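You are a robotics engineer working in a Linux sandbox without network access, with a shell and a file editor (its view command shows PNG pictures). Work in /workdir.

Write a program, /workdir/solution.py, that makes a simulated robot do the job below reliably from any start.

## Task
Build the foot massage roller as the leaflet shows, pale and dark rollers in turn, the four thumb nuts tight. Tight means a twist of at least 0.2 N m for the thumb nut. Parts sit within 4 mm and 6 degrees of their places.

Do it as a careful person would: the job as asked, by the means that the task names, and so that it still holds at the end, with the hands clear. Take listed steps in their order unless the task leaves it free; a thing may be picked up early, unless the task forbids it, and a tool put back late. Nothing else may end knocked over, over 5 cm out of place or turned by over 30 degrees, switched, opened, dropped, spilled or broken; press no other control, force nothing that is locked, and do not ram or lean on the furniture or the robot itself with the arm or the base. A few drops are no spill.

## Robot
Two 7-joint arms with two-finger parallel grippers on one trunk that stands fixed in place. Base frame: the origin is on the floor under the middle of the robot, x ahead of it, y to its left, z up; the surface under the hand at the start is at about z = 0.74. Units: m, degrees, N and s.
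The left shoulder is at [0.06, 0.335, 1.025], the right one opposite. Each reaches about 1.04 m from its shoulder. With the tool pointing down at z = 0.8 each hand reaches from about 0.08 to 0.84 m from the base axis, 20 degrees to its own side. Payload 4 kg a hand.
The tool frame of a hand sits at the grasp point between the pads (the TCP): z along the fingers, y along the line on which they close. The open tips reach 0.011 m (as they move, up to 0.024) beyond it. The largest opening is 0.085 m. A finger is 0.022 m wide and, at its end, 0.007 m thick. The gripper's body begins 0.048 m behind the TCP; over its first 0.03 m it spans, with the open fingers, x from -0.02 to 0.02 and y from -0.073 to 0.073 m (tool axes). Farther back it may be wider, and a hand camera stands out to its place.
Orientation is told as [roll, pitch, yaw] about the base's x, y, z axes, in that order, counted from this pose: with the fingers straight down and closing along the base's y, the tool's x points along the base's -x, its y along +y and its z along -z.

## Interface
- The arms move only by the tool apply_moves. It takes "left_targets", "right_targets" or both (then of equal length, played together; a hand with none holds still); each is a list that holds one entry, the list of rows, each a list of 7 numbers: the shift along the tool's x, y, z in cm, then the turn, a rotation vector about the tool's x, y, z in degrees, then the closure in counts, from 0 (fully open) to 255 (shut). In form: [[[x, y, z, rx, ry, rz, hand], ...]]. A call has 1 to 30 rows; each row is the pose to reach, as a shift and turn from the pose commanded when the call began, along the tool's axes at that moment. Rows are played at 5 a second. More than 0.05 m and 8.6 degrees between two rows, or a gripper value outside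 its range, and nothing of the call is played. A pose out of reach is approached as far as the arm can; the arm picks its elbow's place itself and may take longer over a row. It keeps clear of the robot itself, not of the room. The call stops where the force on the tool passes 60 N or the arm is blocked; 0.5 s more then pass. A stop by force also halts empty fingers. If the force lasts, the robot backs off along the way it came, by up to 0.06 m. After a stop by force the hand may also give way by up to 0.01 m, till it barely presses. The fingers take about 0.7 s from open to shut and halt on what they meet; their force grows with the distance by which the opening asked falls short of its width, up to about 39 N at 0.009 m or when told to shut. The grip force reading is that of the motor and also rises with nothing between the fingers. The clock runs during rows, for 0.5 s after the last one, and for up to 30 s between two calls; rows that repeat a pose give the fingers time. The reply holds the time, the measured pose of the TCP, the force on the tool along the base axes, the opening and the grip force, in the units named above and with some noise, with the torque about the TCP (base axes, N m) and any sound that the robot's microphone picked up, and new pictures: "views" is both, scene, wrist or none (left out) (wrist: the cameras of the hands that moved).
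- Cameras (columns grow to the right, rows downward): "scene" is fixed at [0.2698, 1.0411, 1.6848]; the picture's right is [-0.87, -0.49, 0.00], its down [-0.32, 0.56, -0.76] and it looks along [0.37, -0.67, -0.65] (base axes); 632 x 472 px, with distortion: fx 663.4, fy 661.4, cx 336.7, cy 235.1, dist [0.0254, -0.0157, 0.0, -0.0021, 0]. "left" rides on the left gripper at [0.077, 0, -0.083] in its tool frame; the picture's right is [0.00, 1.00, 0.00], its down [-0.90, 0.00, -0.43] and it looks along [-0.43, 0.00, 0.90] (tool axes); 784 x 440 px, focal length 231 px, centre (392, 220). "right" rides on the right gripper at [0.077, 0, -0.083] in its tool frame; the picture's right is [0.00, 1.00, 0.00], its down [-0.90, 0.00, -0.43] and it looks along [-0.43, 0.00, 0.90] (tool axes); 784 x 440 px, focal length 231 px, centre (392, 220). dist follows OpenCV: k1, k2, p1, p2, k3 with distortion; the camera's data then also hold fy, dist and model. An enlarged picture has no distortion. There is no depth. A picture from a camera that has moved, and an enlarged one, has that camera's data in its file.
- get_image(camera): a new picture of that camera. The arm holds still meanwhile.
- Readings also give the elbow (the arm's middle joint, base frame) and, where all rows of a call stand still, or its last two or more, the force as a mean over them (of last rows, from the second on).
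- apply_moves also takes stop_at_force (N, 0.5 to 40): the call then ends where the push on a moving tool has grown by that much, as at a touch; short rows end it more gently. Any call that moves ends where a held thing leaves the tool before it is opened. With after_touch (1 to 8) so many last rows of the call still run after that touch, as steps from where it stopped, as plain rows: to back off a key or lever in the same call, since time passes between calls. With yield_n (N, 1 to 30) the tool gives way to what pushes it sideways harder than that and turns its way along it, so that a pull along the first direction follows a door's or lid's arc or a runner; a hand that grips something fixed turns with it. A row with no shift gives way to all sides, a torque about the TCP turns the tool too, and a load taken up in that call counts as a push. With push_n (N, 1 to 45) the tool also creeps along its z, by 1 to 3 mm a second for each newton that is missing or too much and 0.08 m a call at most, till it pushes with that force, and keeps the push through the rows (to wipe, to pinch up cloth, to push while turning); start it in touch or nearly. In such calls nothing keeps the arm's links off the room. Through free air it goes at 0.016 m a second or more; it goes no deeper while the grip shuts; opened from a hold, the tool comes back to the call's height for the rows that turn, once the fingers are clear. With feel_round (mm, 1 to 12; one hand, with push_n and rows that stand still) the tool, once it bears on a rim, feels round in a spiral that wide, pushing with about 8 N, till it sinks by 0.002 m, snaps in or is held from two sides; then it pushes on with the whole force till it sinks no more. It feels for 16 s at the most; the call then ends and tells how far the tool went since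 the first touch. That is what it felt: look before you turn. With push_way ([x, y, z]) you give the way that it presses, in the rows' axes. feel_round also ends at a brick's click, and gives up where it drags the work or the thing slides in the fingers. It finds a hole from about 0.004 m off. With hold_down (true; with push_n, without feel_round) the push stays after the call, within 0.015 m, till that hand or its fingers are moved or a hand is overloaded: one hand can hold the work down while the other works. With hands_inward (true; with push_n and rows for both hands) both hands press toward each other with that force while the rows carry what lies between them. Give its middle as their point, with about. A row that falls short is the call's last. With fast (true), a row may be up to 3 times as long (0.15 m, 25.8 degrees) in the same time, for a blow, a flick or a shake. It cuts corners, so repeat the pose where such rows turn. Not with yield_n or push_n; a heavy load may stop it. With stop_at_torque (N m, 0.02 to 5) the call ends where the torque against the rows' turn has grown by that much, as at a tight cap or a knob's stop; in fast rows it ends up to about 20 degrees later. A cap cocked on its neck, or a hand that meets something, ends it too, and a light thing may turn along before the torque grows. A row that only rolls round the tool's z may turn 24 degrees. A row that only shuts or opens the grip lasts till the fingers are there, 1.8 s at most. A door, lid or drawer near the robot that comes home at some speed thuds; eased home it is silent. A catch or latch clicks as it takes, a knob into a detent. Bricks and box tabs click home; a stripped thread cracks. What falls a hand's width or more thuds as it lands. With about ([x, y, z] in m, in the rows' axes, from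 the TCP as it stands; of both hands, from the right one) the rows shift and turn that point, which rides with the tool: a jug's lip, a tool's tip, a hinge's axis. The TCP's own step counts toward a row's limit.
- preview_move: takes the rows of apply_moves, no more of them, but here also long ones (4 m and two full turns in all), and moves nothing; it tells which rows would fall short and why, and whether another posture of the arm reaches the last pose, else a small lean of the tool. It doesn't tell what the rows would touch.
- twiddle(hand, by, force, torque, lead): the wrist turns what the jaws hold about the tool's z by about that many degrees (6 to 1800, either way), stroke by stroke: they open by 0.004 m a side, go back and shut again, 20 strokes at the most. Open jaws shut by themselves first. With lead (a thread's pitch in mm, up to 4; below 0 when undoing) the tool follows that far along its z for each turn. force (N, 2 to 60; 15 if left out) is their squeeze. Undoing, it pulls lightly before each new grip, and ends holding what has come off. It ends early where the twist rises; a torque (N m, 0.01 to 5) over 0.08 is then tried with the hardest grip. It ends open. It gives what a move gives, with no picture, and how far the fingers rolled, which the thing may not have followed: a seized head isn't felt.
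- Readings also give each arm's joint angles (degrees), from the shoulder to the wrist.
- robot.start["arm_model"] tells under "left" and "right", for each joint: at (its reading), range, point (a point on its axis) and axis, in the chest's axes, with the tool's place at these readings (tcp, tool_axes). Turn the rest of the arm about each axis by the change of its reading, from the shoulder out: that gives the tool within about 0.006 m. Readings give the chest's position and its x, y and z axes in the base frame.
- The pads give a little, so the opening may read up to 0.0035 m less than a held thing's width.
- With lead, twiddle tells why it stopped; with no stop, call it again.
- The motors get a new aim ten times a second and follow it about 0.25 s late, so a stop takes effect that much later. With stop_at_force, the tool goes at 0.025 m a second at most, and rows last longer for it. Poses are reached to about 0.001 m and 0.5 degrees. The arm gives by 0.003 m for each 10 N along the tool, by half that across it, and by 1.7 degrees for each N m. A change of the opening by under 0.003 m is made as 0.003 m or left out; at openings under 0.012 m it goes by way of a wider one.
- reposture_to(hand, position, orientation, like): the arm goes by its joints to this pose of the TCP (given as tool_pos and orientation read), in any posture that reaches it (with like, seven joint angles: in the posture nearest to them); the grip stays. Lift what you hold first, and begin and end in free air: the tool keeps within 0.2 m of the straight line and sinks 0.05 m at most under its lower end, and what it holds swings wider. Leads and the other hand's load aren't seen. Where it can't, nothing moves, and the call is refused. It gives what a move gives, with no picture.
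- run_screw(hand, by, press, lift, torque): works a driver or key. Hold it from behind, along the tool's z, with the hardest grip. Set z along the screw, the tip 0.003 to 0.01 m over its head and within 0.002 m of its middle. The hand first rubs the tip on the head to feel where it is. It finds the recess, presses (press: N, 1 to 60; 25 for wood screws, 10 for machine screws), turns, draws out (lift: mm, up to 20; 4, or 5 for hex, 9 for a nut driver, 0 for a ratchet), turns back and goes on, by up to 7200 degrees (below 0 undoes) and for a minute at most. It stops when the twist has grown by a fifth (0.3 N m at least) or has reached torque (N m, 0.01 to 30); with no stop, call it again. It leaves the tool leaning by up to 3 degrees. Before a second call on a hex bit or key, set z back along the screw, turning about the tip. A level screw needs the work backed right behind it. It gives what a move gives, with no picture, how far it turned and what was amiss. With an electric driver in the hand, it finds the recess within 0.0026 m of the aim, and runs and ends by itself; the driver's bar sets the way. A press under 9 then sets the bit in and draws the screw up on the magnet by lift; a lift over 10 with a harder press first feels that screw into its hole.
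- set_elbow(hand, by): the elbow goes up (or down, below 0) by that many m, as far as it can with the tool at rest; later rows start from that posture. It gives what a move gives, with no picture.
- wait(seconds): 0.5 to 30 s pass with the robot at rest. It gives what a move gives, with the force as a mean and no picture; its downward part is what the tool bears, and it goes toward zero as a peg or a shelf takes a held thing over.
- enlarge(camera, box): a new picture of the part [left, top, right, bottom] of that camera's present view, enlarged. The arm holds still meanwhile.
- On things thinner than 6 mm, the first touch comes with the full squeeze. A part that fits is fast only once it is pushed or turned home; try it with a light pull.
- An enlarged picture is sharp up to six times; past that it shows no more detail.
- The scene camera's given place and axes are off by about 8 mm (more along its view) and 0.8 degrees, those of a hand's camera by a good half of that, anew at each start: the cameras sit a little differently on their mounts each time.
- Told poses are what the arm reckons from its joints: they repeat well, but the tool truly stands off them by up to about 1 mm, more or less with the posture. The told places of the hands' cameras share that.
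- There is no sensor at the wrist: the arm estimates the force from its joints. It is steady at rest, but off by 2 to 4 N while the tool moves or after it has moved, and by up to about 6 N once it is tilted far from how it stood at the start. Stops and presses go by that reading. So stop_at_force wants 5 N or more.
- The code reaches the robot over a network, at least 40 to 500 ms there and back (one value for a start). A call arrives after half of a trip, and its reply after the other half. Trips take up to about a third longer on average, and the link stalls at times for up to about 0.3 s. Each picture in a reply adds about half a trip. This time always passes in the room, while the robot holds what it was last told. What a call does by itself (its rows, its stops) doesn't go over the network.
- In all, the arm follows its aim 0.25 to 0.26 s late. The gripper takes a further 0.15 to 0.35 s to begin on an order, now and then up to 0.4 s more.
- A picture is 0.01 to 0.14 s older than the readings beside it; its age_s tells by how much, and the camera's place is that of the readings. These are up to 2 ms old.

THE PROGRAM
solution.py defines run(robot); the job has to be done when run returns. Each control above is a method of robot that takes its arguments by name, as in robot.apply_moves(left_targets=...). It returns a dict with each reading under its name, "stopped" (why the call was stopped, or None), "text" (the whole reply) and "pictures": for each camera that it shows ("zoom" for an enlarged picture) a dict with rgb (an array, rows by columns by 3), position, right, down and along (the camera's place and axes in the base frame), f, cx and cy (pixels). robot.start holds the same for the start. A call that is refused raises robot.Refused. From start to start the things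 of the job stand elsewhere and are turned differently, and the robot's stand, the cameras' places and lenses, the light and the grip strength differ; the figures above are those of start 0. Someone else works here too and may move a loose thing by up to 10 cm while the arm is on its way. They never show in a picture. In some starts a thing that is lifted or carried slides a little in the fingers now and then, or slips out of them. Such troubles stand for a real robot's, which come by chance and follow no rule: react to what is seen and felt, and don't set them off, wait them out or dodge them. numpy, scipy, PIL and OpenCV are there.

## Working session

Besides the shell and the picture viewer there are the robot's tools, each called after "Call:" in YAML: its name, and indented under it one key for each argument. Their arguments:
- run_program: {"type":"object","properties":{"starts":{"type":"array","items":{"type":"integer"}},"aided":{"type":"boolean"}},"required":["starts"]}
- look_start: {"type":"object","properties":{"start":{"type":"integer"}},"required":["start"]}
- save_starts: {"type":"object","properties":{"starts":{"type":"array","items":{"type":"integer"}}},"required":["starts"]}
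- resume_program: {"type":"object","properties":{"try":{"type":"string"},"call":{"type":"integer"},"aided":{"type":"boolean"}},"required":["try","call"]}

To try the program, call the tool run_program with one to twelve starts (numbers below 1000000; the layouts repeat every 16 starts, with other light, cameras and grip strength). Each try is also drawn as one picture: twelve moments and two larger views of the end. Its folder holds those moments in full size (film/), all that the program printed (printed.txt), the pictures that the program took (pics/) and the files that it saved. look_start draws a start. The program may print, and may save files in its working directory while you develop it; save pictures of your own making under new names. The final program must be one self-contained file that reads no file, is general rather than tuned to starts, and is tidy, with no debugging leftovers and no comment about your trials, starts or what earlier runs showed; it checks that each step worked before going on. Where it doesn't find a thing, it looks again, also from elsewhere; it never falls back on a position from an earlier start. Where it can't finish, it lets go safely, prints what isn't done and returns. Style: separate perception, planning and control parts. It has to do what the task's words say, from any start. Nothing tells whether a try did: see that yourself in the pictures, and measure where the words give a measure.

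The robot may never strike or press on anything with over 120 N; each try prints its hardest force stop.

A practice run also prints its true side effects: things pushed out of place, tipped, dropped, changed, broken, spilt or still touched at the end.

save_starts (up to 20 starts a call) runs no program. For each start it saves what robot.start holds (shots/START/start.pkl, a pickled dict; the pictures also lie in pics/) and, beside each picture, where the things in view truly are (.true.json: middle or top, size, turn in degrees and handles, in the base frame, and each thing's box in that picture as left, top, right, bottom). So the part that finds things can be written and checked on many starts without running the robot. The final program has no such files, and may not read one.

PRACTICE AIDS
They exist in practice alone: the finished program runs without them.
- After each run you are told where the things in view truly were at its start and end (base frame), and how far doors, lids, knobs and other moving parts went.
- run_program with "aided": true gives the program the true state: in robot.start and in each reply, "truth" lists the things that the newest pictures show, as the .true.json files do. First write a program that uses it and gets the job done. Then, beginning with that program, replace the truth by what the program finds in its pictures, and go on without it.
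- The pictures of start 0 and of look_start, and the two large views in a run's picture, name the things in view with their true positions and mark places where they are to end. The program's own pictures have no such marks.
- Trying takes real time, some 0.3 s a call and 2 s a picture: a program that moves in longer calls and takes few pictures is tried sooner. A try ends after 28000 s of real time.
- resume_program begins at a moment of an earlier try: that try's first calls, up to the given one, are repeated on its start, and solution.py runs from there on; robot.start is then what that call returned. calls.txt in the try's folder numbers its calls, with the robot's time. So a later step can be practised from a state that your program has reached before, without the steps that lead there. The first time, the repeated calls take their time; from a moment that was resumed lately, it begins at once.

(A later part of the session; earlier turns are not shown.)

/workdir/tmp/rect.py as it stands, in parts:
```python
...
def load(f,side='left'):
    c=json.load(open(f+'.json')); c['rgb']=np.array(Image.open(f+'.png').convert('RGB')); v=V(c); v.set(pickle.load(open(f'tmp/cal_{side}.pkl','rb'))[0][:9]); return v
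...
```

```bash
cd /workdir && ls && cat devlib.py
```

```text
devlib.py
exp.py
mont.py
pics
runs
shots
solution.py
start0
tmp
import pickle, time
import numpy as np
from scipy.spatial.transform import Rotation as Rot
np.set_printoptions(precision=4, suppress=True, linewidth=160)
R0=np.diag([-1.,1,-1])
def ori(yaw=0,pitch=0,roll=0):
    return Rot.from_euler('z',yaw,degrees=True).as_matrix()@Rot.from_euler('xy',[roll,pitch],degrees=True).as_matrix()@R0
class Arm:
    def __init__(s,robot,side):
        s.r=robot; s.side=side; s.last=robot.start; s.grip=0; s.log=[]
        s.grip=int(round(255*(1-robot.start[side+'_finger_gap']/0.085))) if robot.start[side+'_finger_gap']<0.083 else 0
    @property
    def p(s): return np.array(s.last[s.side+'_tool_pos'])
    @property
    def R(s): return Rot.from_euler('xyz',s.last[s.side+'_orientation'],degrees=True).as_matrix()@R0
    def rows(s,rows,**k):
        k.setdefault('views','none')
        s.last=s.r.apply_moves(**{s.side+'_targets':[rows]},**k); return s.last
    def go(s,p,R=None,grip=None,step=0.04,rstep=7,hold=0,**k):
        R=s.R if R is None else R
        if grip is not None: s.grip=grip
        d=s.R.T@(np.array(p)-s.p); w=Rot.from_matrix(s.R.T@R).as_rotvec(degrees=True)
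        n=max(1,int(np.ceil(max(np.linalg.norm(d)/step,np.linalg.norm(w)/rstep))))
        rows=[[*map(float,d*100*i/n),*map(float,w*i/n),s.grip] for i in range(1,n+1)]
        rows+=[rows[-1]]*hold
        s.rows(rows,**k)
        s.report(p,R); return s.last
    def report(s,p=None,R=None):
        L=s.last; h=s.side
        print(h,'t',L['clock'],'p',s.p,L[h+'_orientation'],'err',None if p is None else (s.p-p)*1000,'F',L[h+'_wrist_force'],'T',L[h+'_torque'],'gap',L[h+'_finger_gap'],L[h+'_gripper_force'],'q',L[h+'_joint angles'],L['stopped'])
    def pic(s):
        r=s.r.get_image(camera=s.side); c=r['pictures'][s.side]
        print('  cam in tool',s.R.T@(c['position']-s.p), s.R.T@c['along'], s.R.T@c['right'])
        s.cam=c; return c
    def zoom(s,P,k=6):
        c=s.cam; d=np.array(P)-c['position']; u=c['cx']+c['f']*(d@c['right'])/(d@c['along']); v=c['cy']+c['f']*(d@c['down'])/(d@c['along'])
        w,h=392/k,220/k
        u=np.clip(u,w,784-w); v=np.clip(v,h,440-h)
        r=s.r.enlarge(camera=s.side,box=[int(u-w),int(v-h),int(u+w),int(v+h)])
        return r['pictures']['zoom']
def things(robot,name): return [t for t in robot.start['truth'] if t['name']==name]
def both(A,B,pa,Ra,pb,Rb,n,**k):
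    T={}
    for S,p,R in ((A,pa,Ra),(B,pb,Rb)):
        d=S.R.T@(np.array(p)-S.p); w=Rot.from_matrix(S.R.T@R).as_rotvec(degrees=True)
        T[S.side+'_targets']=[[[*map(float,d*100*i/n),*map(float,w*i/n),S.grip] for i in range(1,n+1)]]
    k.setdefault('views','none')
    A.last=B.last=A.r.apply_moves(**T,**k); A.report(pa); B.report(pb)
def Rz(a): return Rot.from_euler('z',a,degrees=True).as_matrix()
def counts(gap): return int(round(255*(1-gap/0.085)))
```

```bash
cd /workdir && cat tmp/exp_aided.py && cat tmp/fit0.py && cat exp.py
```

```text
def run(robot):
    L=Arm(robot,'left'); Rr=Arm(robot,'right'); Arm.report=lambda s,*a: None
    def say(A,m): pass
    ref={}
    class Lost(Exception): pass
    def see(A,name,near):
        T=[t for t in robot.get_image(camera=A.side)['truth'] if name in t['name']]
        if not T: T=[t for t in robot.get_image(camera='scene')['truth'] if name in t['name']]
        return min(T,key=lambda t:np.linalg.norm(np.array(t['centre'])-near))
    def held(A,name,m):
        t=see(A,name,A.p); d=(np.array(t['centre'])-A.p)*1000
        e=A.R.T@d
        if m=='grip': ref[name]=(e,t['tilt'])
        elif A.last[A.side+'_finger_gap']<0.015:
            robot.wait(seconds=2); A.go(A.p+[0,0,0.06],grip=0); t=see(A,name,A.p)
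            print(A.last['clock'],'DROP',m,name,'hand',A.p-[0,0,0.06],t['centre'],t['yaw'],'tilt',t['tilt'],t['foot_top_z']); raise Lost
        elif np.linalg.norm(e-ref[name][0])>2 or abs(t['tilt']-ref[name][1])>1: print(A.last['clock'],'slide',m,name,(e-ref[name][0]).round(1),'tilt',t['tilt']); ref[name]=(e,t['tilt'])
        return np.array(t['centre'])-A.p
    def ok(t,z):
        if abs(t['centre'][2]-z)>0.002: print('BAD',t)
    def home(A):
        sg=1 if A is L else -1
        A.go([A.p[0],A.p[1],max(A.p[2],0.9)]); A.go([0.52,0.36*sg,0.98],ori(120*sg,10))
    def exact(A,p,R,**k):
        A.go(p,R,**k)
        for i in range(2):
            if np.linalg.norm(A.p-p)>0.0005: A.go(A.p+(p-A.p)*0.7,R)
    def pick(A,name,c,pose,gap,high=0.07):
        for i in range(3):
            t=see(A,name,c); c=np.array(t['centre']); p,R=pose(t)
            if i and np.linalg.norm(A.p-p-[0,0,high])<0.005: break
            if i: print('MOVED',name,c,t['yaw'])
            A.go([A.p[0],A.p[1],max(A.p[2],p[2]+high)]); A.go(p+[0,0,high],R,grip=counts(gap))
        A.go(p+[0,0,0.025],R); 
        t=see(A,name,c); 
        if np.linalg.norm(np.array(t['centre'])-c)>0.003: print('MOVED LATE',name,c,t['centre'],t['yaw']); return pick(A,name,c,pose,gap,high)
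        exact(A,p,R); A.go(A.p,R,grip=255,hold=3); say(A,'gripped '+name); held(A,name,'grip'); return R
    for A,sg in ((L,1),(Rr,-1)):
        A.last=robot.reposture_to(hand=A.side,position=[0.52,0.3*sg,1.0],orientation=[0,0,90*sg],like=[-9,30,-17,80,8,71,85])
    tr={}
    for cam in ('scene','left','right'):
        for t in robot.get_image(camera=cam)['truth']: tr[tuple(t['centre'])]=t
    tr=list(tr.values()); of=lambda n:[np.array(t['centre']) for t in tr if n in t['name']]
    nuts=sorted(of('nut'),key=lambda c:-c[1]); park=[np.array([0.54,y,0.747]) for y in (0.16,0.09,0.02,-0.05)]
    order=sorted(range(4),key=lambda i:nuts[i][0])
    for i in order:
        A=L if i<2 else Rr; sg=1 if A is L else -1
        A.go([nuts[i][0],nuts[i][1],0.88],ori(90*sg))
        R=pick(A,'nut',nuts[i],lambda t:(np.array([*t['centre'][:2],0.767]),ori(90*sg)),0.04)
        A.go(A.p+[0,0,0.003],R); A.go([*park[i][:2],0.77],R,step=0.02); held(A,'nut','carried'); A.go([*park[i][:2],0.7672],R); A.go(A.p,R,grip=counts(0.04),hold=2); home(A)
    b=see(L,'base',of('base')[0]); O=ori(180,25)
    for rep in range(2):
        c=np.array(b['centre']); B=Rz(b['yaw']); sl=c+B@[-0.128,-0.06,0.025]; sr=c+B@[0.128,-0.06,0.025]
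        L.go(sl+[0,0,0.06],O,grip=counts(0.04)); Rr.go(sr+[0,0,0.06],O,grip=counts(0.04)); b=see(L,'base',c)
    L.go(sl,O); Rr.go(sr,O); L.grip=Rr.grip=255; both(L,Rr,sl,O,sr,O,5)
    g=np.array([0.655,0.04,0.8]); O2=ori(180-90-b['yaw'],25)
    both(L,Rr,g+[-0.06,0.128,0],O,g+[-0.06,-0.128,0],O,16); say(L,'dragged'); say(Rr,'dragged')
    L.grip=Rr.grip=counts(0.04); both(L,Rr,L.p,O,Rr.p,O,4); home(L); home(Rr)
    def base():
        b=see(L,'base',g); return np.array(b['centre'])*[1,1,0],b['yaw']
    def beam(name,c0,side,grip_z,off,seat):
        L.go([c0[0]-0.03,c0[1],0.9],ori(180,25))
        def pose(t):
            y=(t['yaw']+90)%180-90; return np.array([*t['centre'][:2],grip_z])+Rz(y)@[off,0,0],ori(180+y,25)
        R=pick(L,name,c0,pose,0.036)
        L.go(L.p+[0,0,0.08],R); held(L,name,'lifted'); c,yaw=base(); R=ori(180+yaw,25); tgt=c+Rz(yaw)@[0,0.06*side,0]
        z=grip_z+0.073
        exact(L,tgt+Rz(yaw)@[off,0,0]+[0,0,z+0.005],R); d=held(L,name,'above'); along=d@Rz(yaw)[:,0]
        p=tgt-Rz(yaw)[:,0]*along+[0,0,z]; exact(L,p,R)
        L.go(p-[0,0,0.015],R,step=0.003,stop_at_force=8); say(L,'entered')
        L.go(p*[1,1,0]+[0,0,grip_z+seat-0.004],R,step=0.005,stop_at_force=10); say(L,f'seated? want {grip_z+seat:.4f}')
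        L.go(L.p,R,grip=counts(0.032),hold=2); L.go(L.p+[0,0,0.08],R); t=see(L,name,tgt+[0,0,0.78]); ok(t,grip_z+seat-0.0005-(0.0175 if name=='bar' else 0.0224)+0.002)
    for c0,side in zip(sorted(of('bar'),key=lambda c:c[1]),(1,-1)): beam('bar',c0,side,0.7724,0.0,0.016)
    home(L)
    Rr.go([0.62,-0.27,0.95],ori(180,25))
    for t in robot.get_image(camera='right')['truth']:
        if not any(t['centre']==u['centre'] for u in tr): tr.append(t)
    for name,slots in (('ribbed',(-0.1,0,0.1)),('studded',(-0.05,0.05))):
        for c0,s in zip(sorted(of(name),key=lambda c:-c[1]),slots):
            def pose(t):
                y=(t['yaw']+180)%180-90; return np.array(t['centre'])+[0,0,0.0194]+Rz(y)@[-0.005,0,0],ori(180+y,25)
            Rr.go([c0[0],c0[1],0.87],ori(180,25))
            R=pick(Rr,name,c0,pose,0.042); Rr.go(Rr.p+[0,0,0.075],R); held(Rr,name,'lifted')
            c,yaw=base(); R=ori(270+yaw,25); tgt=c+Rz(yaw)@[s,0,0]; ax=Rz(yaw)[:,1]
            Rr.go(tgt+[0,0,0.855],R); Rr.go(tgt-0.005*ax+[0,0,0.82],R); d=held(Rr,name,'above')
            p=tgt-ax*(d@ax)+[0,0,0.82]; exact(Rr,p,R)
            Rr.go(p*[1,1,0]+[0,0,0.795],R,step=0.004,stop_at_force=7); say(Rr,'seated? want 0.799')
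            Rr.go(Rr.p,R,grip=counts(0.038),hold=2); Rr.go(Rr.p+[0,0,0.06],R); ok(see(Rr,name,tgt+[0,0,0.78]),0.782)
    home(Rr)
    for c0,side in zip(sorted(of('rail'),key=lambda c:c[1]),(1,-1)): beam('rail',c0,side,0.7684,0.022,0.046)
    home(L)
    for i,(sx,sy) in enumerate(((-1,1),(-1,-1),(1,1),(1,-1))):
        A=L if i<2 else Rr; sg=1 if A is L else -1
        A.go([park[i][0],park[i][1],0.88],ori(90*sg))
        R=pick(A,'nut',park[i],lambda t:(np.array([*t['centre'][:2],0.767]),ori(175*sg)),0.04); p=A.p
        A.go(A.p+[0,0,0.08],R); held(A,'nut','lifted'); c,yaw=base(); tgt=c+Rz(yaw)@[0.128*sx,0.06*sy,0]
        A.go(tgt+[0,0,0.841],R); held(A,'nut','above'); A.go(p+[0,0,0.08],R); A.go(p,R); A.go(p,R,grip=counts(0.04),hold=2); home(A)
_run=run
def run(robot):
    try: _run(robot)
    except Exception as e: print('END',type(e),e)
import pickle, numpy as np, cv2, json, sys
from scipy.spatial.transform import Rotation as Rot
from scipy.optimize import least_squares
from scipy import ndimage as ndi
np.set_printoptions(precision=4, suppress=True, linewidth=160)
D=pickle.load(open('runs/004_start0/data.pkl','rb'))
truth=json.load(open('shots/0/pics/000_scene.true.json'))['things']
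def unit(v): return v/np.linalg.norm(v,axis=-1,keepdims=True)
class V:
    def __init__(s,c,shift=0):
        s.rgb=c['rgb'].astype(np.float32); s.p0=np.array(c['position'])+shift; R=np.array([c['right'],c['down'],c['along']]).T
        u,_,vt=np.linalg.svd(R); s.R0=u@vt; s.f0=c['f']; s.c=np.array([c['cx'],c['cy']]); s.set(np.zeros(9))
    def set(s,x):
        s.R=s.R0@Rot.from_rotvec(x[3:6]).as_matrix(); s.p=s.p0+s.R0@x[:3]; s.f=s.f0*(1+x[6]); s.off=x[7:9]
    def proj(s,P):
        q=(P-s.p)@s.R; return q[...,:2]/q[...,2:]*s.f+s.c-0.5+s.off
    def samp(s,uv):
        return cv2.remap(s.rgb,uv[...,0].astype(np.float32),uv[...,1].astype(np.float32),cv2.INTER_LINEAR,borderValue=(0,0,0))
def box(h,r,eye,step=0.005):
    core=np.array(h)-r; out=[]
    for a in range(3):
        b,c=(a+1)%3,(a+2)%3
        for sb in(-1,1):
            for sc in(-1,1):
                if (sb*eye[b]>h[b])!=(sc*eye[c]>h[c]):
                    n=max(2,int(2*core[a]/step)); t=np.linspace(-1,1,n+2)[1:-1]
                    S=np.zeros((n,3)); S[:,a]=t; S[:,b]=sb; S[:,c]=sc
                    N=unit(np.cross(np.eye(3)[a],S*core-eye)); N*=np.sign(N[:,b]*sb+N[:,c]*sc)[:,None]
                    out.append((S,N))
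    return np.vstack([o[0] for o in out]),np.vstack([o[1] for o in out])
def edges(v,P,N,rng):
    uv=v.proj(P); n=unit(v.proj(P+N*1e-4)-uv); t=np.arange(-rng-4,rng+4.01,0.5)
    G=v.samp(uv[:,None]+n[:,None]*t[None,:,None])
    g=G[...,1]-G[...,0]
    dg=ndi.gaussian_filter1d(g,2,axis=1,order=1)
    k=np.argmax(dg[:,8:-8],1)+8; i=np.arange(len(k))
    a,b,c=dg[i,k-1],dg[i,k],dg[i,k+1]; s=t[k]+0.5*np.clip(0.5*(a-c)/np.minimum(a-2*b+c,-1e-6),-1,1)
    inn,out=G[i,k-6],G[i,k+6]
    ok=(out[:,1]-out[:,0]>0.06*out[:,1])&(inn[:,0]-inn[:,1]>0.05*inn[:,0])&(inn[:,0]>45)&(out[:,1]>35)&((P-v.p)@v.R[:,2]>0.02)
    return uv+n*s[:,None],n,ok
def Rz(a): return Rot.from_euler('z',a).as_matrix()
side=sys.argv[1]; usetcp=len(sys.argv)>2
views=[]
for d in D:
    if d['side']!=side: continue
    sh=d['p']+d['R']@[0.077,0,-0.083]-d['cam']['position'] if usetcp else 0
    views.append(V(d['cam'],sh)); views+= [V(z,sh) for z in d['zooms']]
names=['roller base','notched bar','top rail'] if side=='left' else ['roller base']
obj=[t for t in truth if t['name'] in names]
shape={'roller base':[0.145,0.075,0.008,0.002],'notched bar':[0.145,0.011,0.015,0.0003],'top rail':[0.145,0.011,0.006,0.0015]}
x=np.concatenate([np.zeros(9),[0.74]]+[shape[n] for n in names]+[[*t['centre'][:2],np.radians(t['yaw'])] for t in obj]); x0=x.copy()
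no=10+4*len(names)
def world(x,k,S,N):
    sh=x[10+4*names.index(obj[k]['name']):][:4]; p=x[no+3*k:][:3]; R=Rz(p[2])
    return (S*(sh[:3]-sh[3])+N*sh[3])@R.T+[p[0],p[1],x[9]+sh[2]],N@R.T
for it,rng in enumerate([12,8,5,3,2,2]):
    M=[]
    for v in views:
        v.set(x[:9])
        for k,t in enumerate(obj):
            sh=x[10+4*names.index(t['name']):][:4]; p=x[no+3*k:][:3]
            S,N=box(sh[:3],sh[3],Rz(p[2]).T@(v.p-[p[0],p[1],x[9]+sh[2]]))
            if t['name']=='notched bar':
                keep=~((S[:,2]==1)&(np.abs((S[:,0]*0.145+0.024)%0.048-0.024)<0.010)); S,N=S[keep],N[keep]
            P,Nw=world(x,k,S,N); m,n,ok=edges(v,P,Nw,rng*(v.f0/231)**0.7)
            if ok.any(): M.append((v,k,S[ok],N[ok],m[ok],n[ok]))
    sig=np.r_[[0.005]*3,[0.01]*3,1e-2 if it>2 else 1e-5,[1e-3]*2,0.003,[1e-3 if it>1 else 1e-6]*(4*len(names)),[0.01,0.01,0.05]*len(obj)]
    def res(x,split=False):
        for v in views: v.set(x[:9])
        r=[((v.proj(world(x,k,S,N)[0])-m)*n).sum(1) for v,k,S,N,m,n in M]
        return r if split else np.concatenate(r+[(x-x0)/sig])
    x=least_squares(res,x,loss='cauchy',f_scale=max(0.4,rng/5),x_scale=sig).x
    r=res(x); print(it,len(r),np.median(abs(r)),x[:3]*1000,np.degrees(x[3:6]),x[6:10])
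print(x[10:no].reshape(-1,4)*1000)
for k,t in enumerate(obj): print(t['name'],t['centre'],t['yaw'],x[no+3*k:][:2],np.degrees(x[no+3*k+2]))
rs=res(x,True)
print([round(float(np.median(abs(np.concatenate([r for r,m in zip(rs,M) if m[0] is v]+[[0]])))),2) for v in views])
pickle.dump((x,),open(f'tmp/cal_{side}.pkl','wb'))
def run(robot):
    L=Arm(robot,'left'); Rr=Arm(robot,'right'); Arm.report=lambda s,*a: None
    data=[]
    def shot(A,tag,p,R):
        A.go(p,R,hold=2,views='wrist'); c=A.last['pictures'][A.side]
        data.append(dict(side=A.side,tag=tag,cam=c,p=A.p,R=A.R,q=A.last[A.side+'_joint angles'],gap=A.last[A.side+'_finger_gap'],truth=A.last['truth'],err=A.p-p))
    def nadir(x,y,h,R): return np.array([x,y,0.74+h])-R@[0.077,0,-0.083]
    for A,sg in ((L,1),(Rr,-1)):
        A.last=robot.reposture_to(hand=A.side,position=[0.5,0.38*sg,1.0],orientation=[0,0,90*sg],like=[-9,30,-17,80,8,71,85])
    b=np.array([0.77,0.05,0])
    for A,sg,ys in ((L,1,(0.47,0.33,0.19,0.05)),(Rr,-1,(-0.37,-0.23,-0.09,0.05))):
        for y in ys: R=ori(179*sg,25); shot(A,'survey',nadir(0.70,y,0.32,R),R)
        T=[t for d in data for t in d['truth'] if 'base' in t['name']]; b=np.array(T[0]['centre'])*[1,1,0]
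        for yaw,pitch,dx,dy,h in ((179,25,-0.10,0.06,0.23),(135,25,-0.12,0.10,0.23),(90,25,-0.08,0.12,0.23),(100,0,-0.12,0.22,0.21),(50,0,-0.19,0.16,0.21),(0,0,-0.22,0.10,0.21)):
            R=ori(yaw*sg,pitch); shot(A,'cal',nadir(b[0]+dx,b[1]+dy*sg,h,R),R)
        A.go([0.55,0.3*sg,0.95],ori(90*sg,0))
        for name in (('bar','rail') if A is L else ('ribbed','studded')):
            t=[t for d in data for t in d['truth'] if name in t['name']][0]; y=(t['yaw']+90)%180-90 if A is L else (t['yaw']+180)%180-90
            A.grip=counts(0.04); shot(A,name,np.array([*t['centre'][:2],0.86]),ori(180+y,25))
        A.go([0.5,0.38*sg,1.0],ori(120*sg,0))
    pickle.dump(data,open('data.pkl','wb'))
    print(max(np.linalg.norm(d['err']) for d in data))
```

```bash
cd /workdir && cat > tmp/show.py <<'E'
import pickle,sys,numpy as np,cv2
D=pickle.load(open(f'runs/009_start{sys.argv[1]}/data.pkl','rb'))
idx=[int(a) for a in sys.argv[2].split(',')]
ims=[D[i]['cam']['rgb'] for i in idx]
while len(ims)%2: ims.append(ims[0]*0)
im=np.vstack([np.hstack(ims[i:i+2]) for i in range(0,len(ims),2)])
cv2.imwrite('tmp/o.png',im[...,::-1])
for i,d in enumerate(D): print(i,d['side'],d['tag'],end=' | ')
print(); print(D[0]['truth'][0])
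E
python3 tmp/show.py 96 0,3,12,15,4,8
```

```text
0 left survey | 1 left survey | 2 left survey | 3 left survey | 4 left cal | 5 left cal | 6 left cal | 7 left cal | 8 left cal | 9 left cal | 10 left bar | 11 left rail | 12 right survey | 13 right survey | 14 right survey | 15 right survey | 16 right cal | 17 right cal | 18 right cal | 19 right cal | 20 right cal | 21 right cal | 22 right ribbed | 23 right studded | 
{'name': 'roller base', 'centre': [0.767, 0.057, 0.775], 'size': [0.29, 0.15, 0.07], 'yaw': -82.0, 'tilt': 0, 'foot_top_z': [0.74, 0.81]}
```

View /workdir/tmp/o.png

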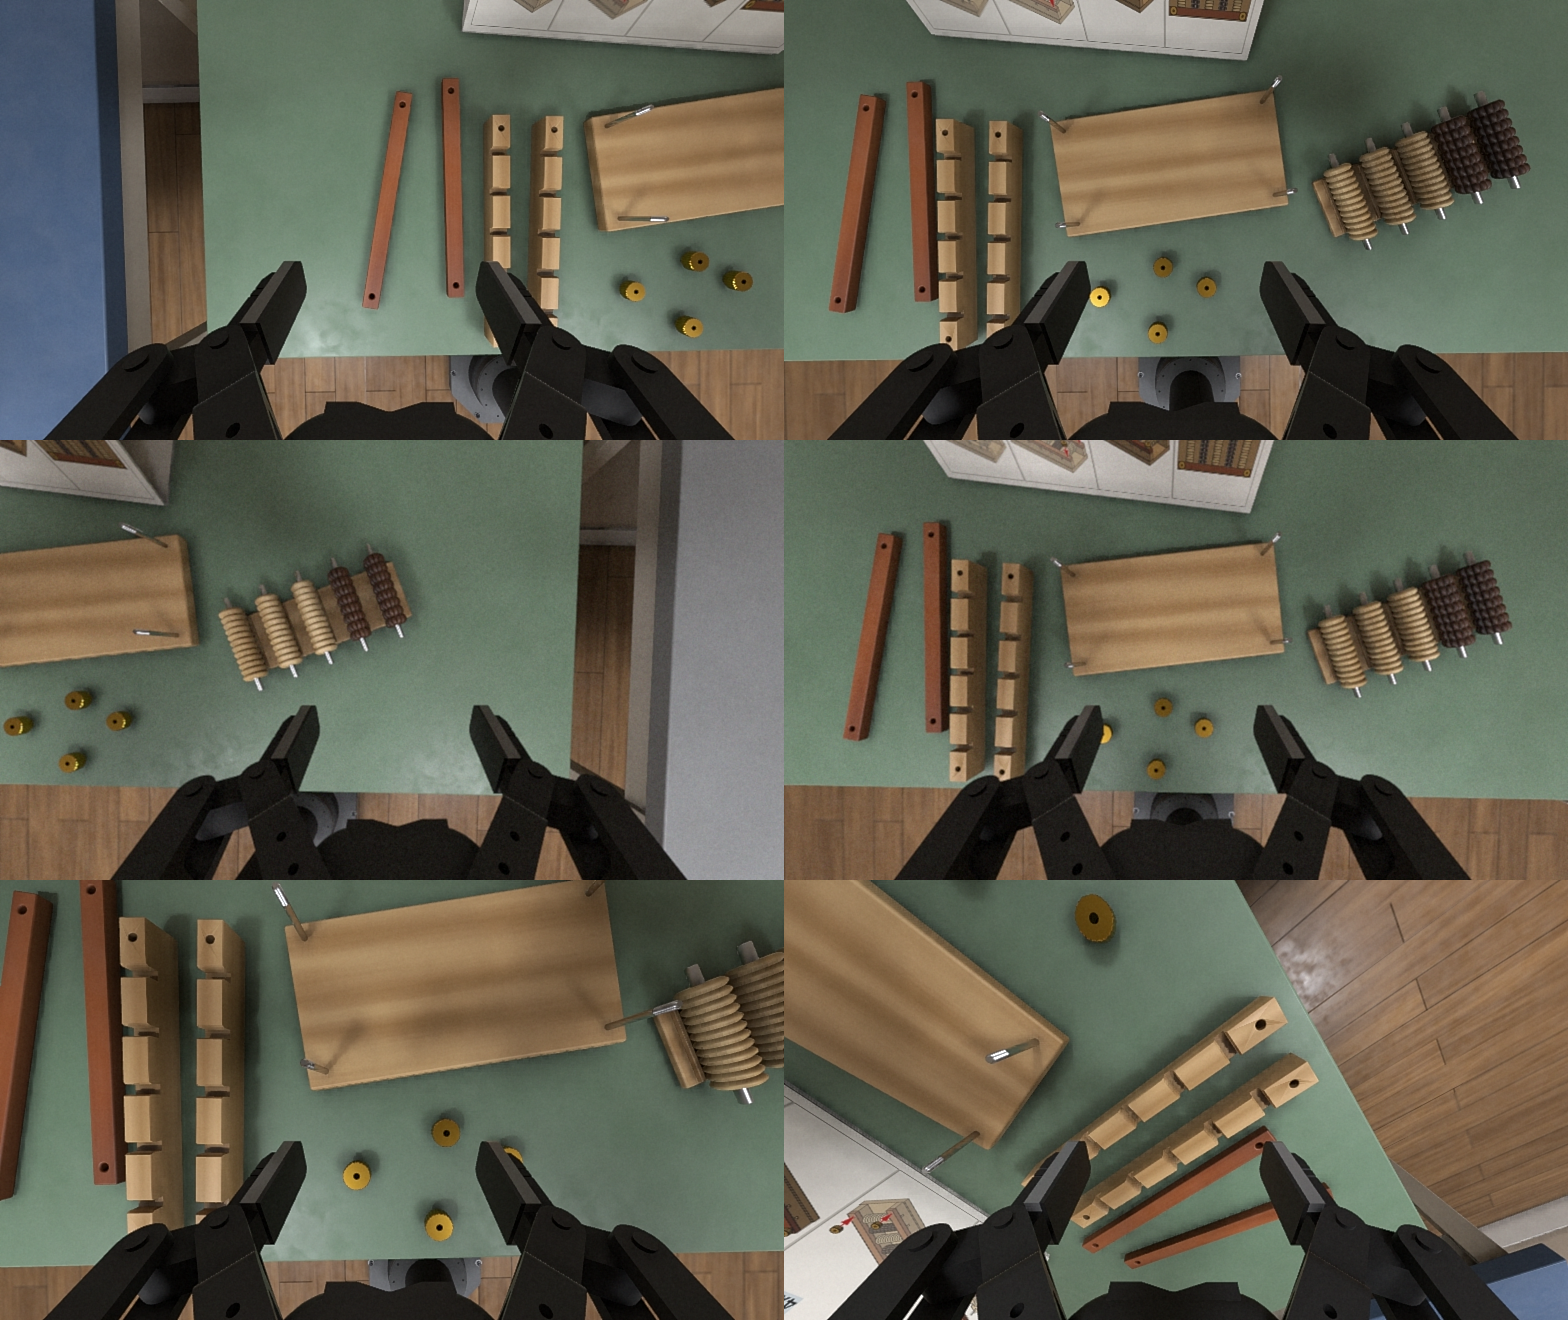

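```bash
cd /workdir && python3 - <<'E'
import pickle,numpy as np,cv2
ims=[]
for s,i in ((96,22),(98,22),(103,23),(109,22),(110,23),(111,22)):
    D=pickle.load(open(f'runs/009_start{s}/data.pkl','rb')); ims.append(D[i]['cam']['rgb'][20:380,132:652])
cv2.imwrite('tmp/o.png',np.vstack([np.hstack(ims[i:i+3]) for i in (0,3)])[...,::-1])
E
ls runs/ ; ls runs/007_start8/pics | grep png | tr '\n' ' '; ls runs/008*/pics | head -5; ls runs/006_start8/pics| tr '\n' ' '
```

```text
002_start0
003_start0
004_start0
005_start8
006_start8
007_start8
008_start16
008_start19
008_start20
008_start25
008_start26
008_start28
009_start101
009_start102
009_start103
009_start107
009_start109
009_start110
009_start111
009_start96
009_start97
009_start98
000_left.png 000_right.png 000_scene.png 004_scene.png 005_left.png 006_right.png 008_right.png 012_right.png 014_right.png 020_right.png 023_right.png 031_left.png 034_left.png 037_left.png 043_left.png 046_left.png 054_left.png 057_left.png 059_left.png 065_left.png 069_left.png 076_right.png 080_right.png 082_right.png 086_right.png 089_right.png 096_left.png 100_left.png 103_left.png 117_left.png 120_left.png 122_left.png 123_left.png 127_left.png 129_left.png 134_left.png 136_left.png 137_left.png 141_left.png 144_left.png 150_left.png 152_left.png 155_left.png 158_left.png 162_left.png 164_left.png 165_left.png 170_left.png 174_left.png 180_left.png 184_right.png 187_right.png 190_right.png 192_right.png 197_right.png 200_right.png 201_left.png 204_right.png 212_right.png 214_right.png 217_right.png 219_right.png 225_right.png 227_right.png 228_left.png 231_right.png 239_right.png 241_right.png 244_right.png 246_right.png 252_right.png 254_right.png 255_left.png 258_right.png 266_right.png 268_right.png 271_right.png 273_right.png 278_right.png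 281_right.png 282_left.png 285_right.png 292_right.png 295_right.png 298_right.png 300_right.png 305_right.png 307_right.png 308_left.png 312_right.png 319_right.png 323_left.png 327_left.png 329_left.png 334_left.png 336_left.png 337_left.png 341_left.png 346_left.png 351_left.png 353_left.png 356_left.png 358_left.png 363_left.png 366_left.png 367_left.png 371_left.png 375_left.png 380_left.png 385_left.png 388_left.png 390_left.png 395_left.png 397_left.png 401_left.png 402_left.png 403_zoom.png 407_left.png 413_left.png 416_left.png 418_left.png 421_left.png 423_left.png 427_left.png 428_left.png 429_zoom.png 434_left.png 437_left.png 440_left.png 442_left.png 444_left.png 447_left.png 453_right.png 456_right.png 458_right.png 463_right.png 465_left.png 467_right.png 468_right.png 469_zoom.png 473_right.png 475_right.png 477_right.png 479_right.png 481_right.png 483_right.png 489_right.png 492_right.png 495_right.png 499_right.png 504_right.png 506_left.png 510_right.png 511_right.png 512_zoom.png runs/008_start16/pics:
000_left.json
000_left.png
000_right.json
000_right.png
000_left.json 000_left.png 000_right.json 000_right.png 000_scene.json 000_scene.png 005_left.json 005_left.png 008_right.json 008_right.png 009_scene.json 009_scene.png 012_left.json 012_left.png 015_left.json 015_left.png 018_left.json 018_left.png 022_left.json 022_left.png 023_right.json 023_right.png 025_left.json 025_left.png 028_left.json 028_left.png 030_left.json 030_left.png 032_left.json 032_left.png 035_left.json 035_left.png 037_left.json 037_left.png 039_left.json 039_left.png 042_left.json 042_left.png 
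```

View /workdir/tmp/o.png

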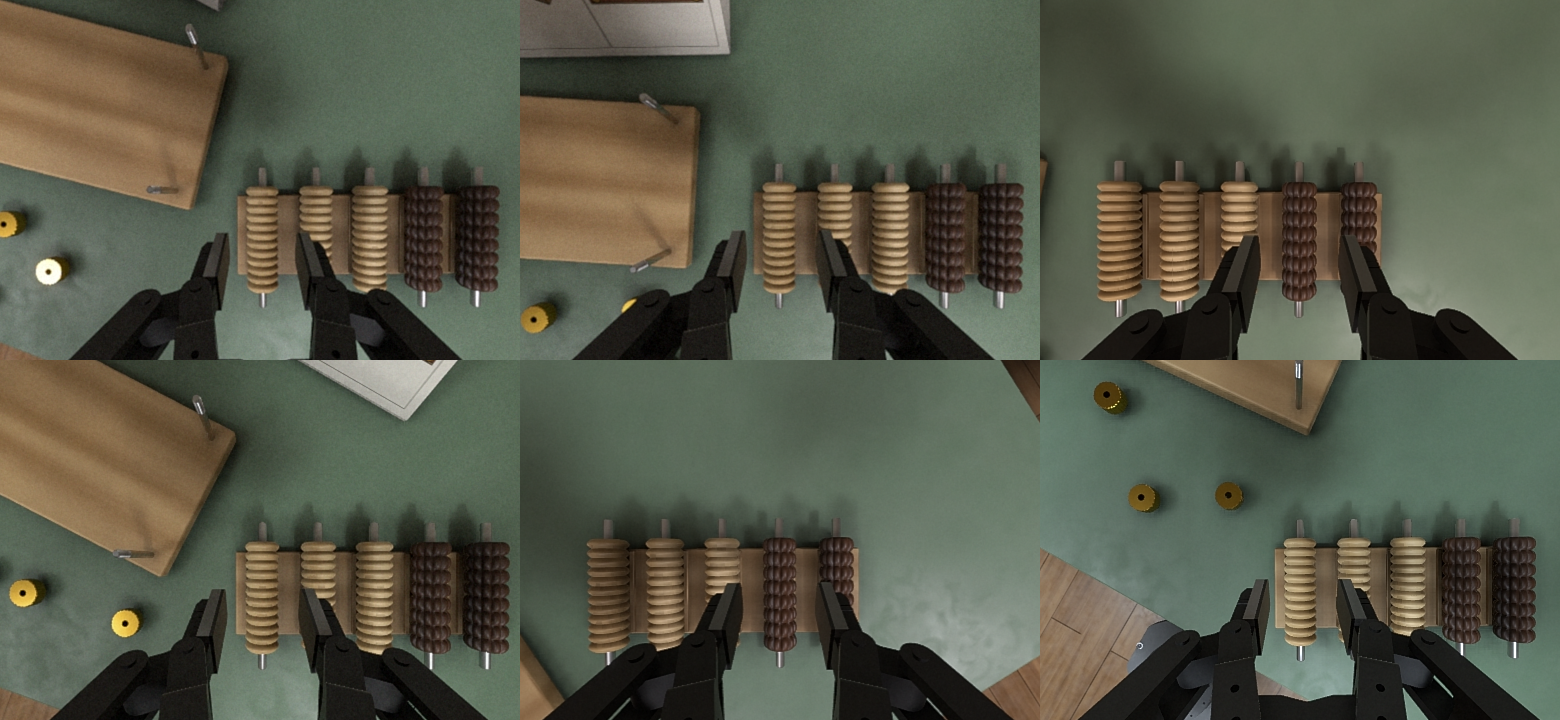

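```bash
cd /workdir && python3 - <<'E'
import numpy as np,cv2
ims=[cv2.imread(f'runs/007_start8/pics/{n}.png')[0:400,132:652] for n in ('134_left','164_left','197_right','278_right','336_left','401_left')]
cv2.imwrite('tmp/o.png',np.vstack([np.hstack(ims[i:i+3]) for i in (0,3)]))
E
```

```text
(no output)
```

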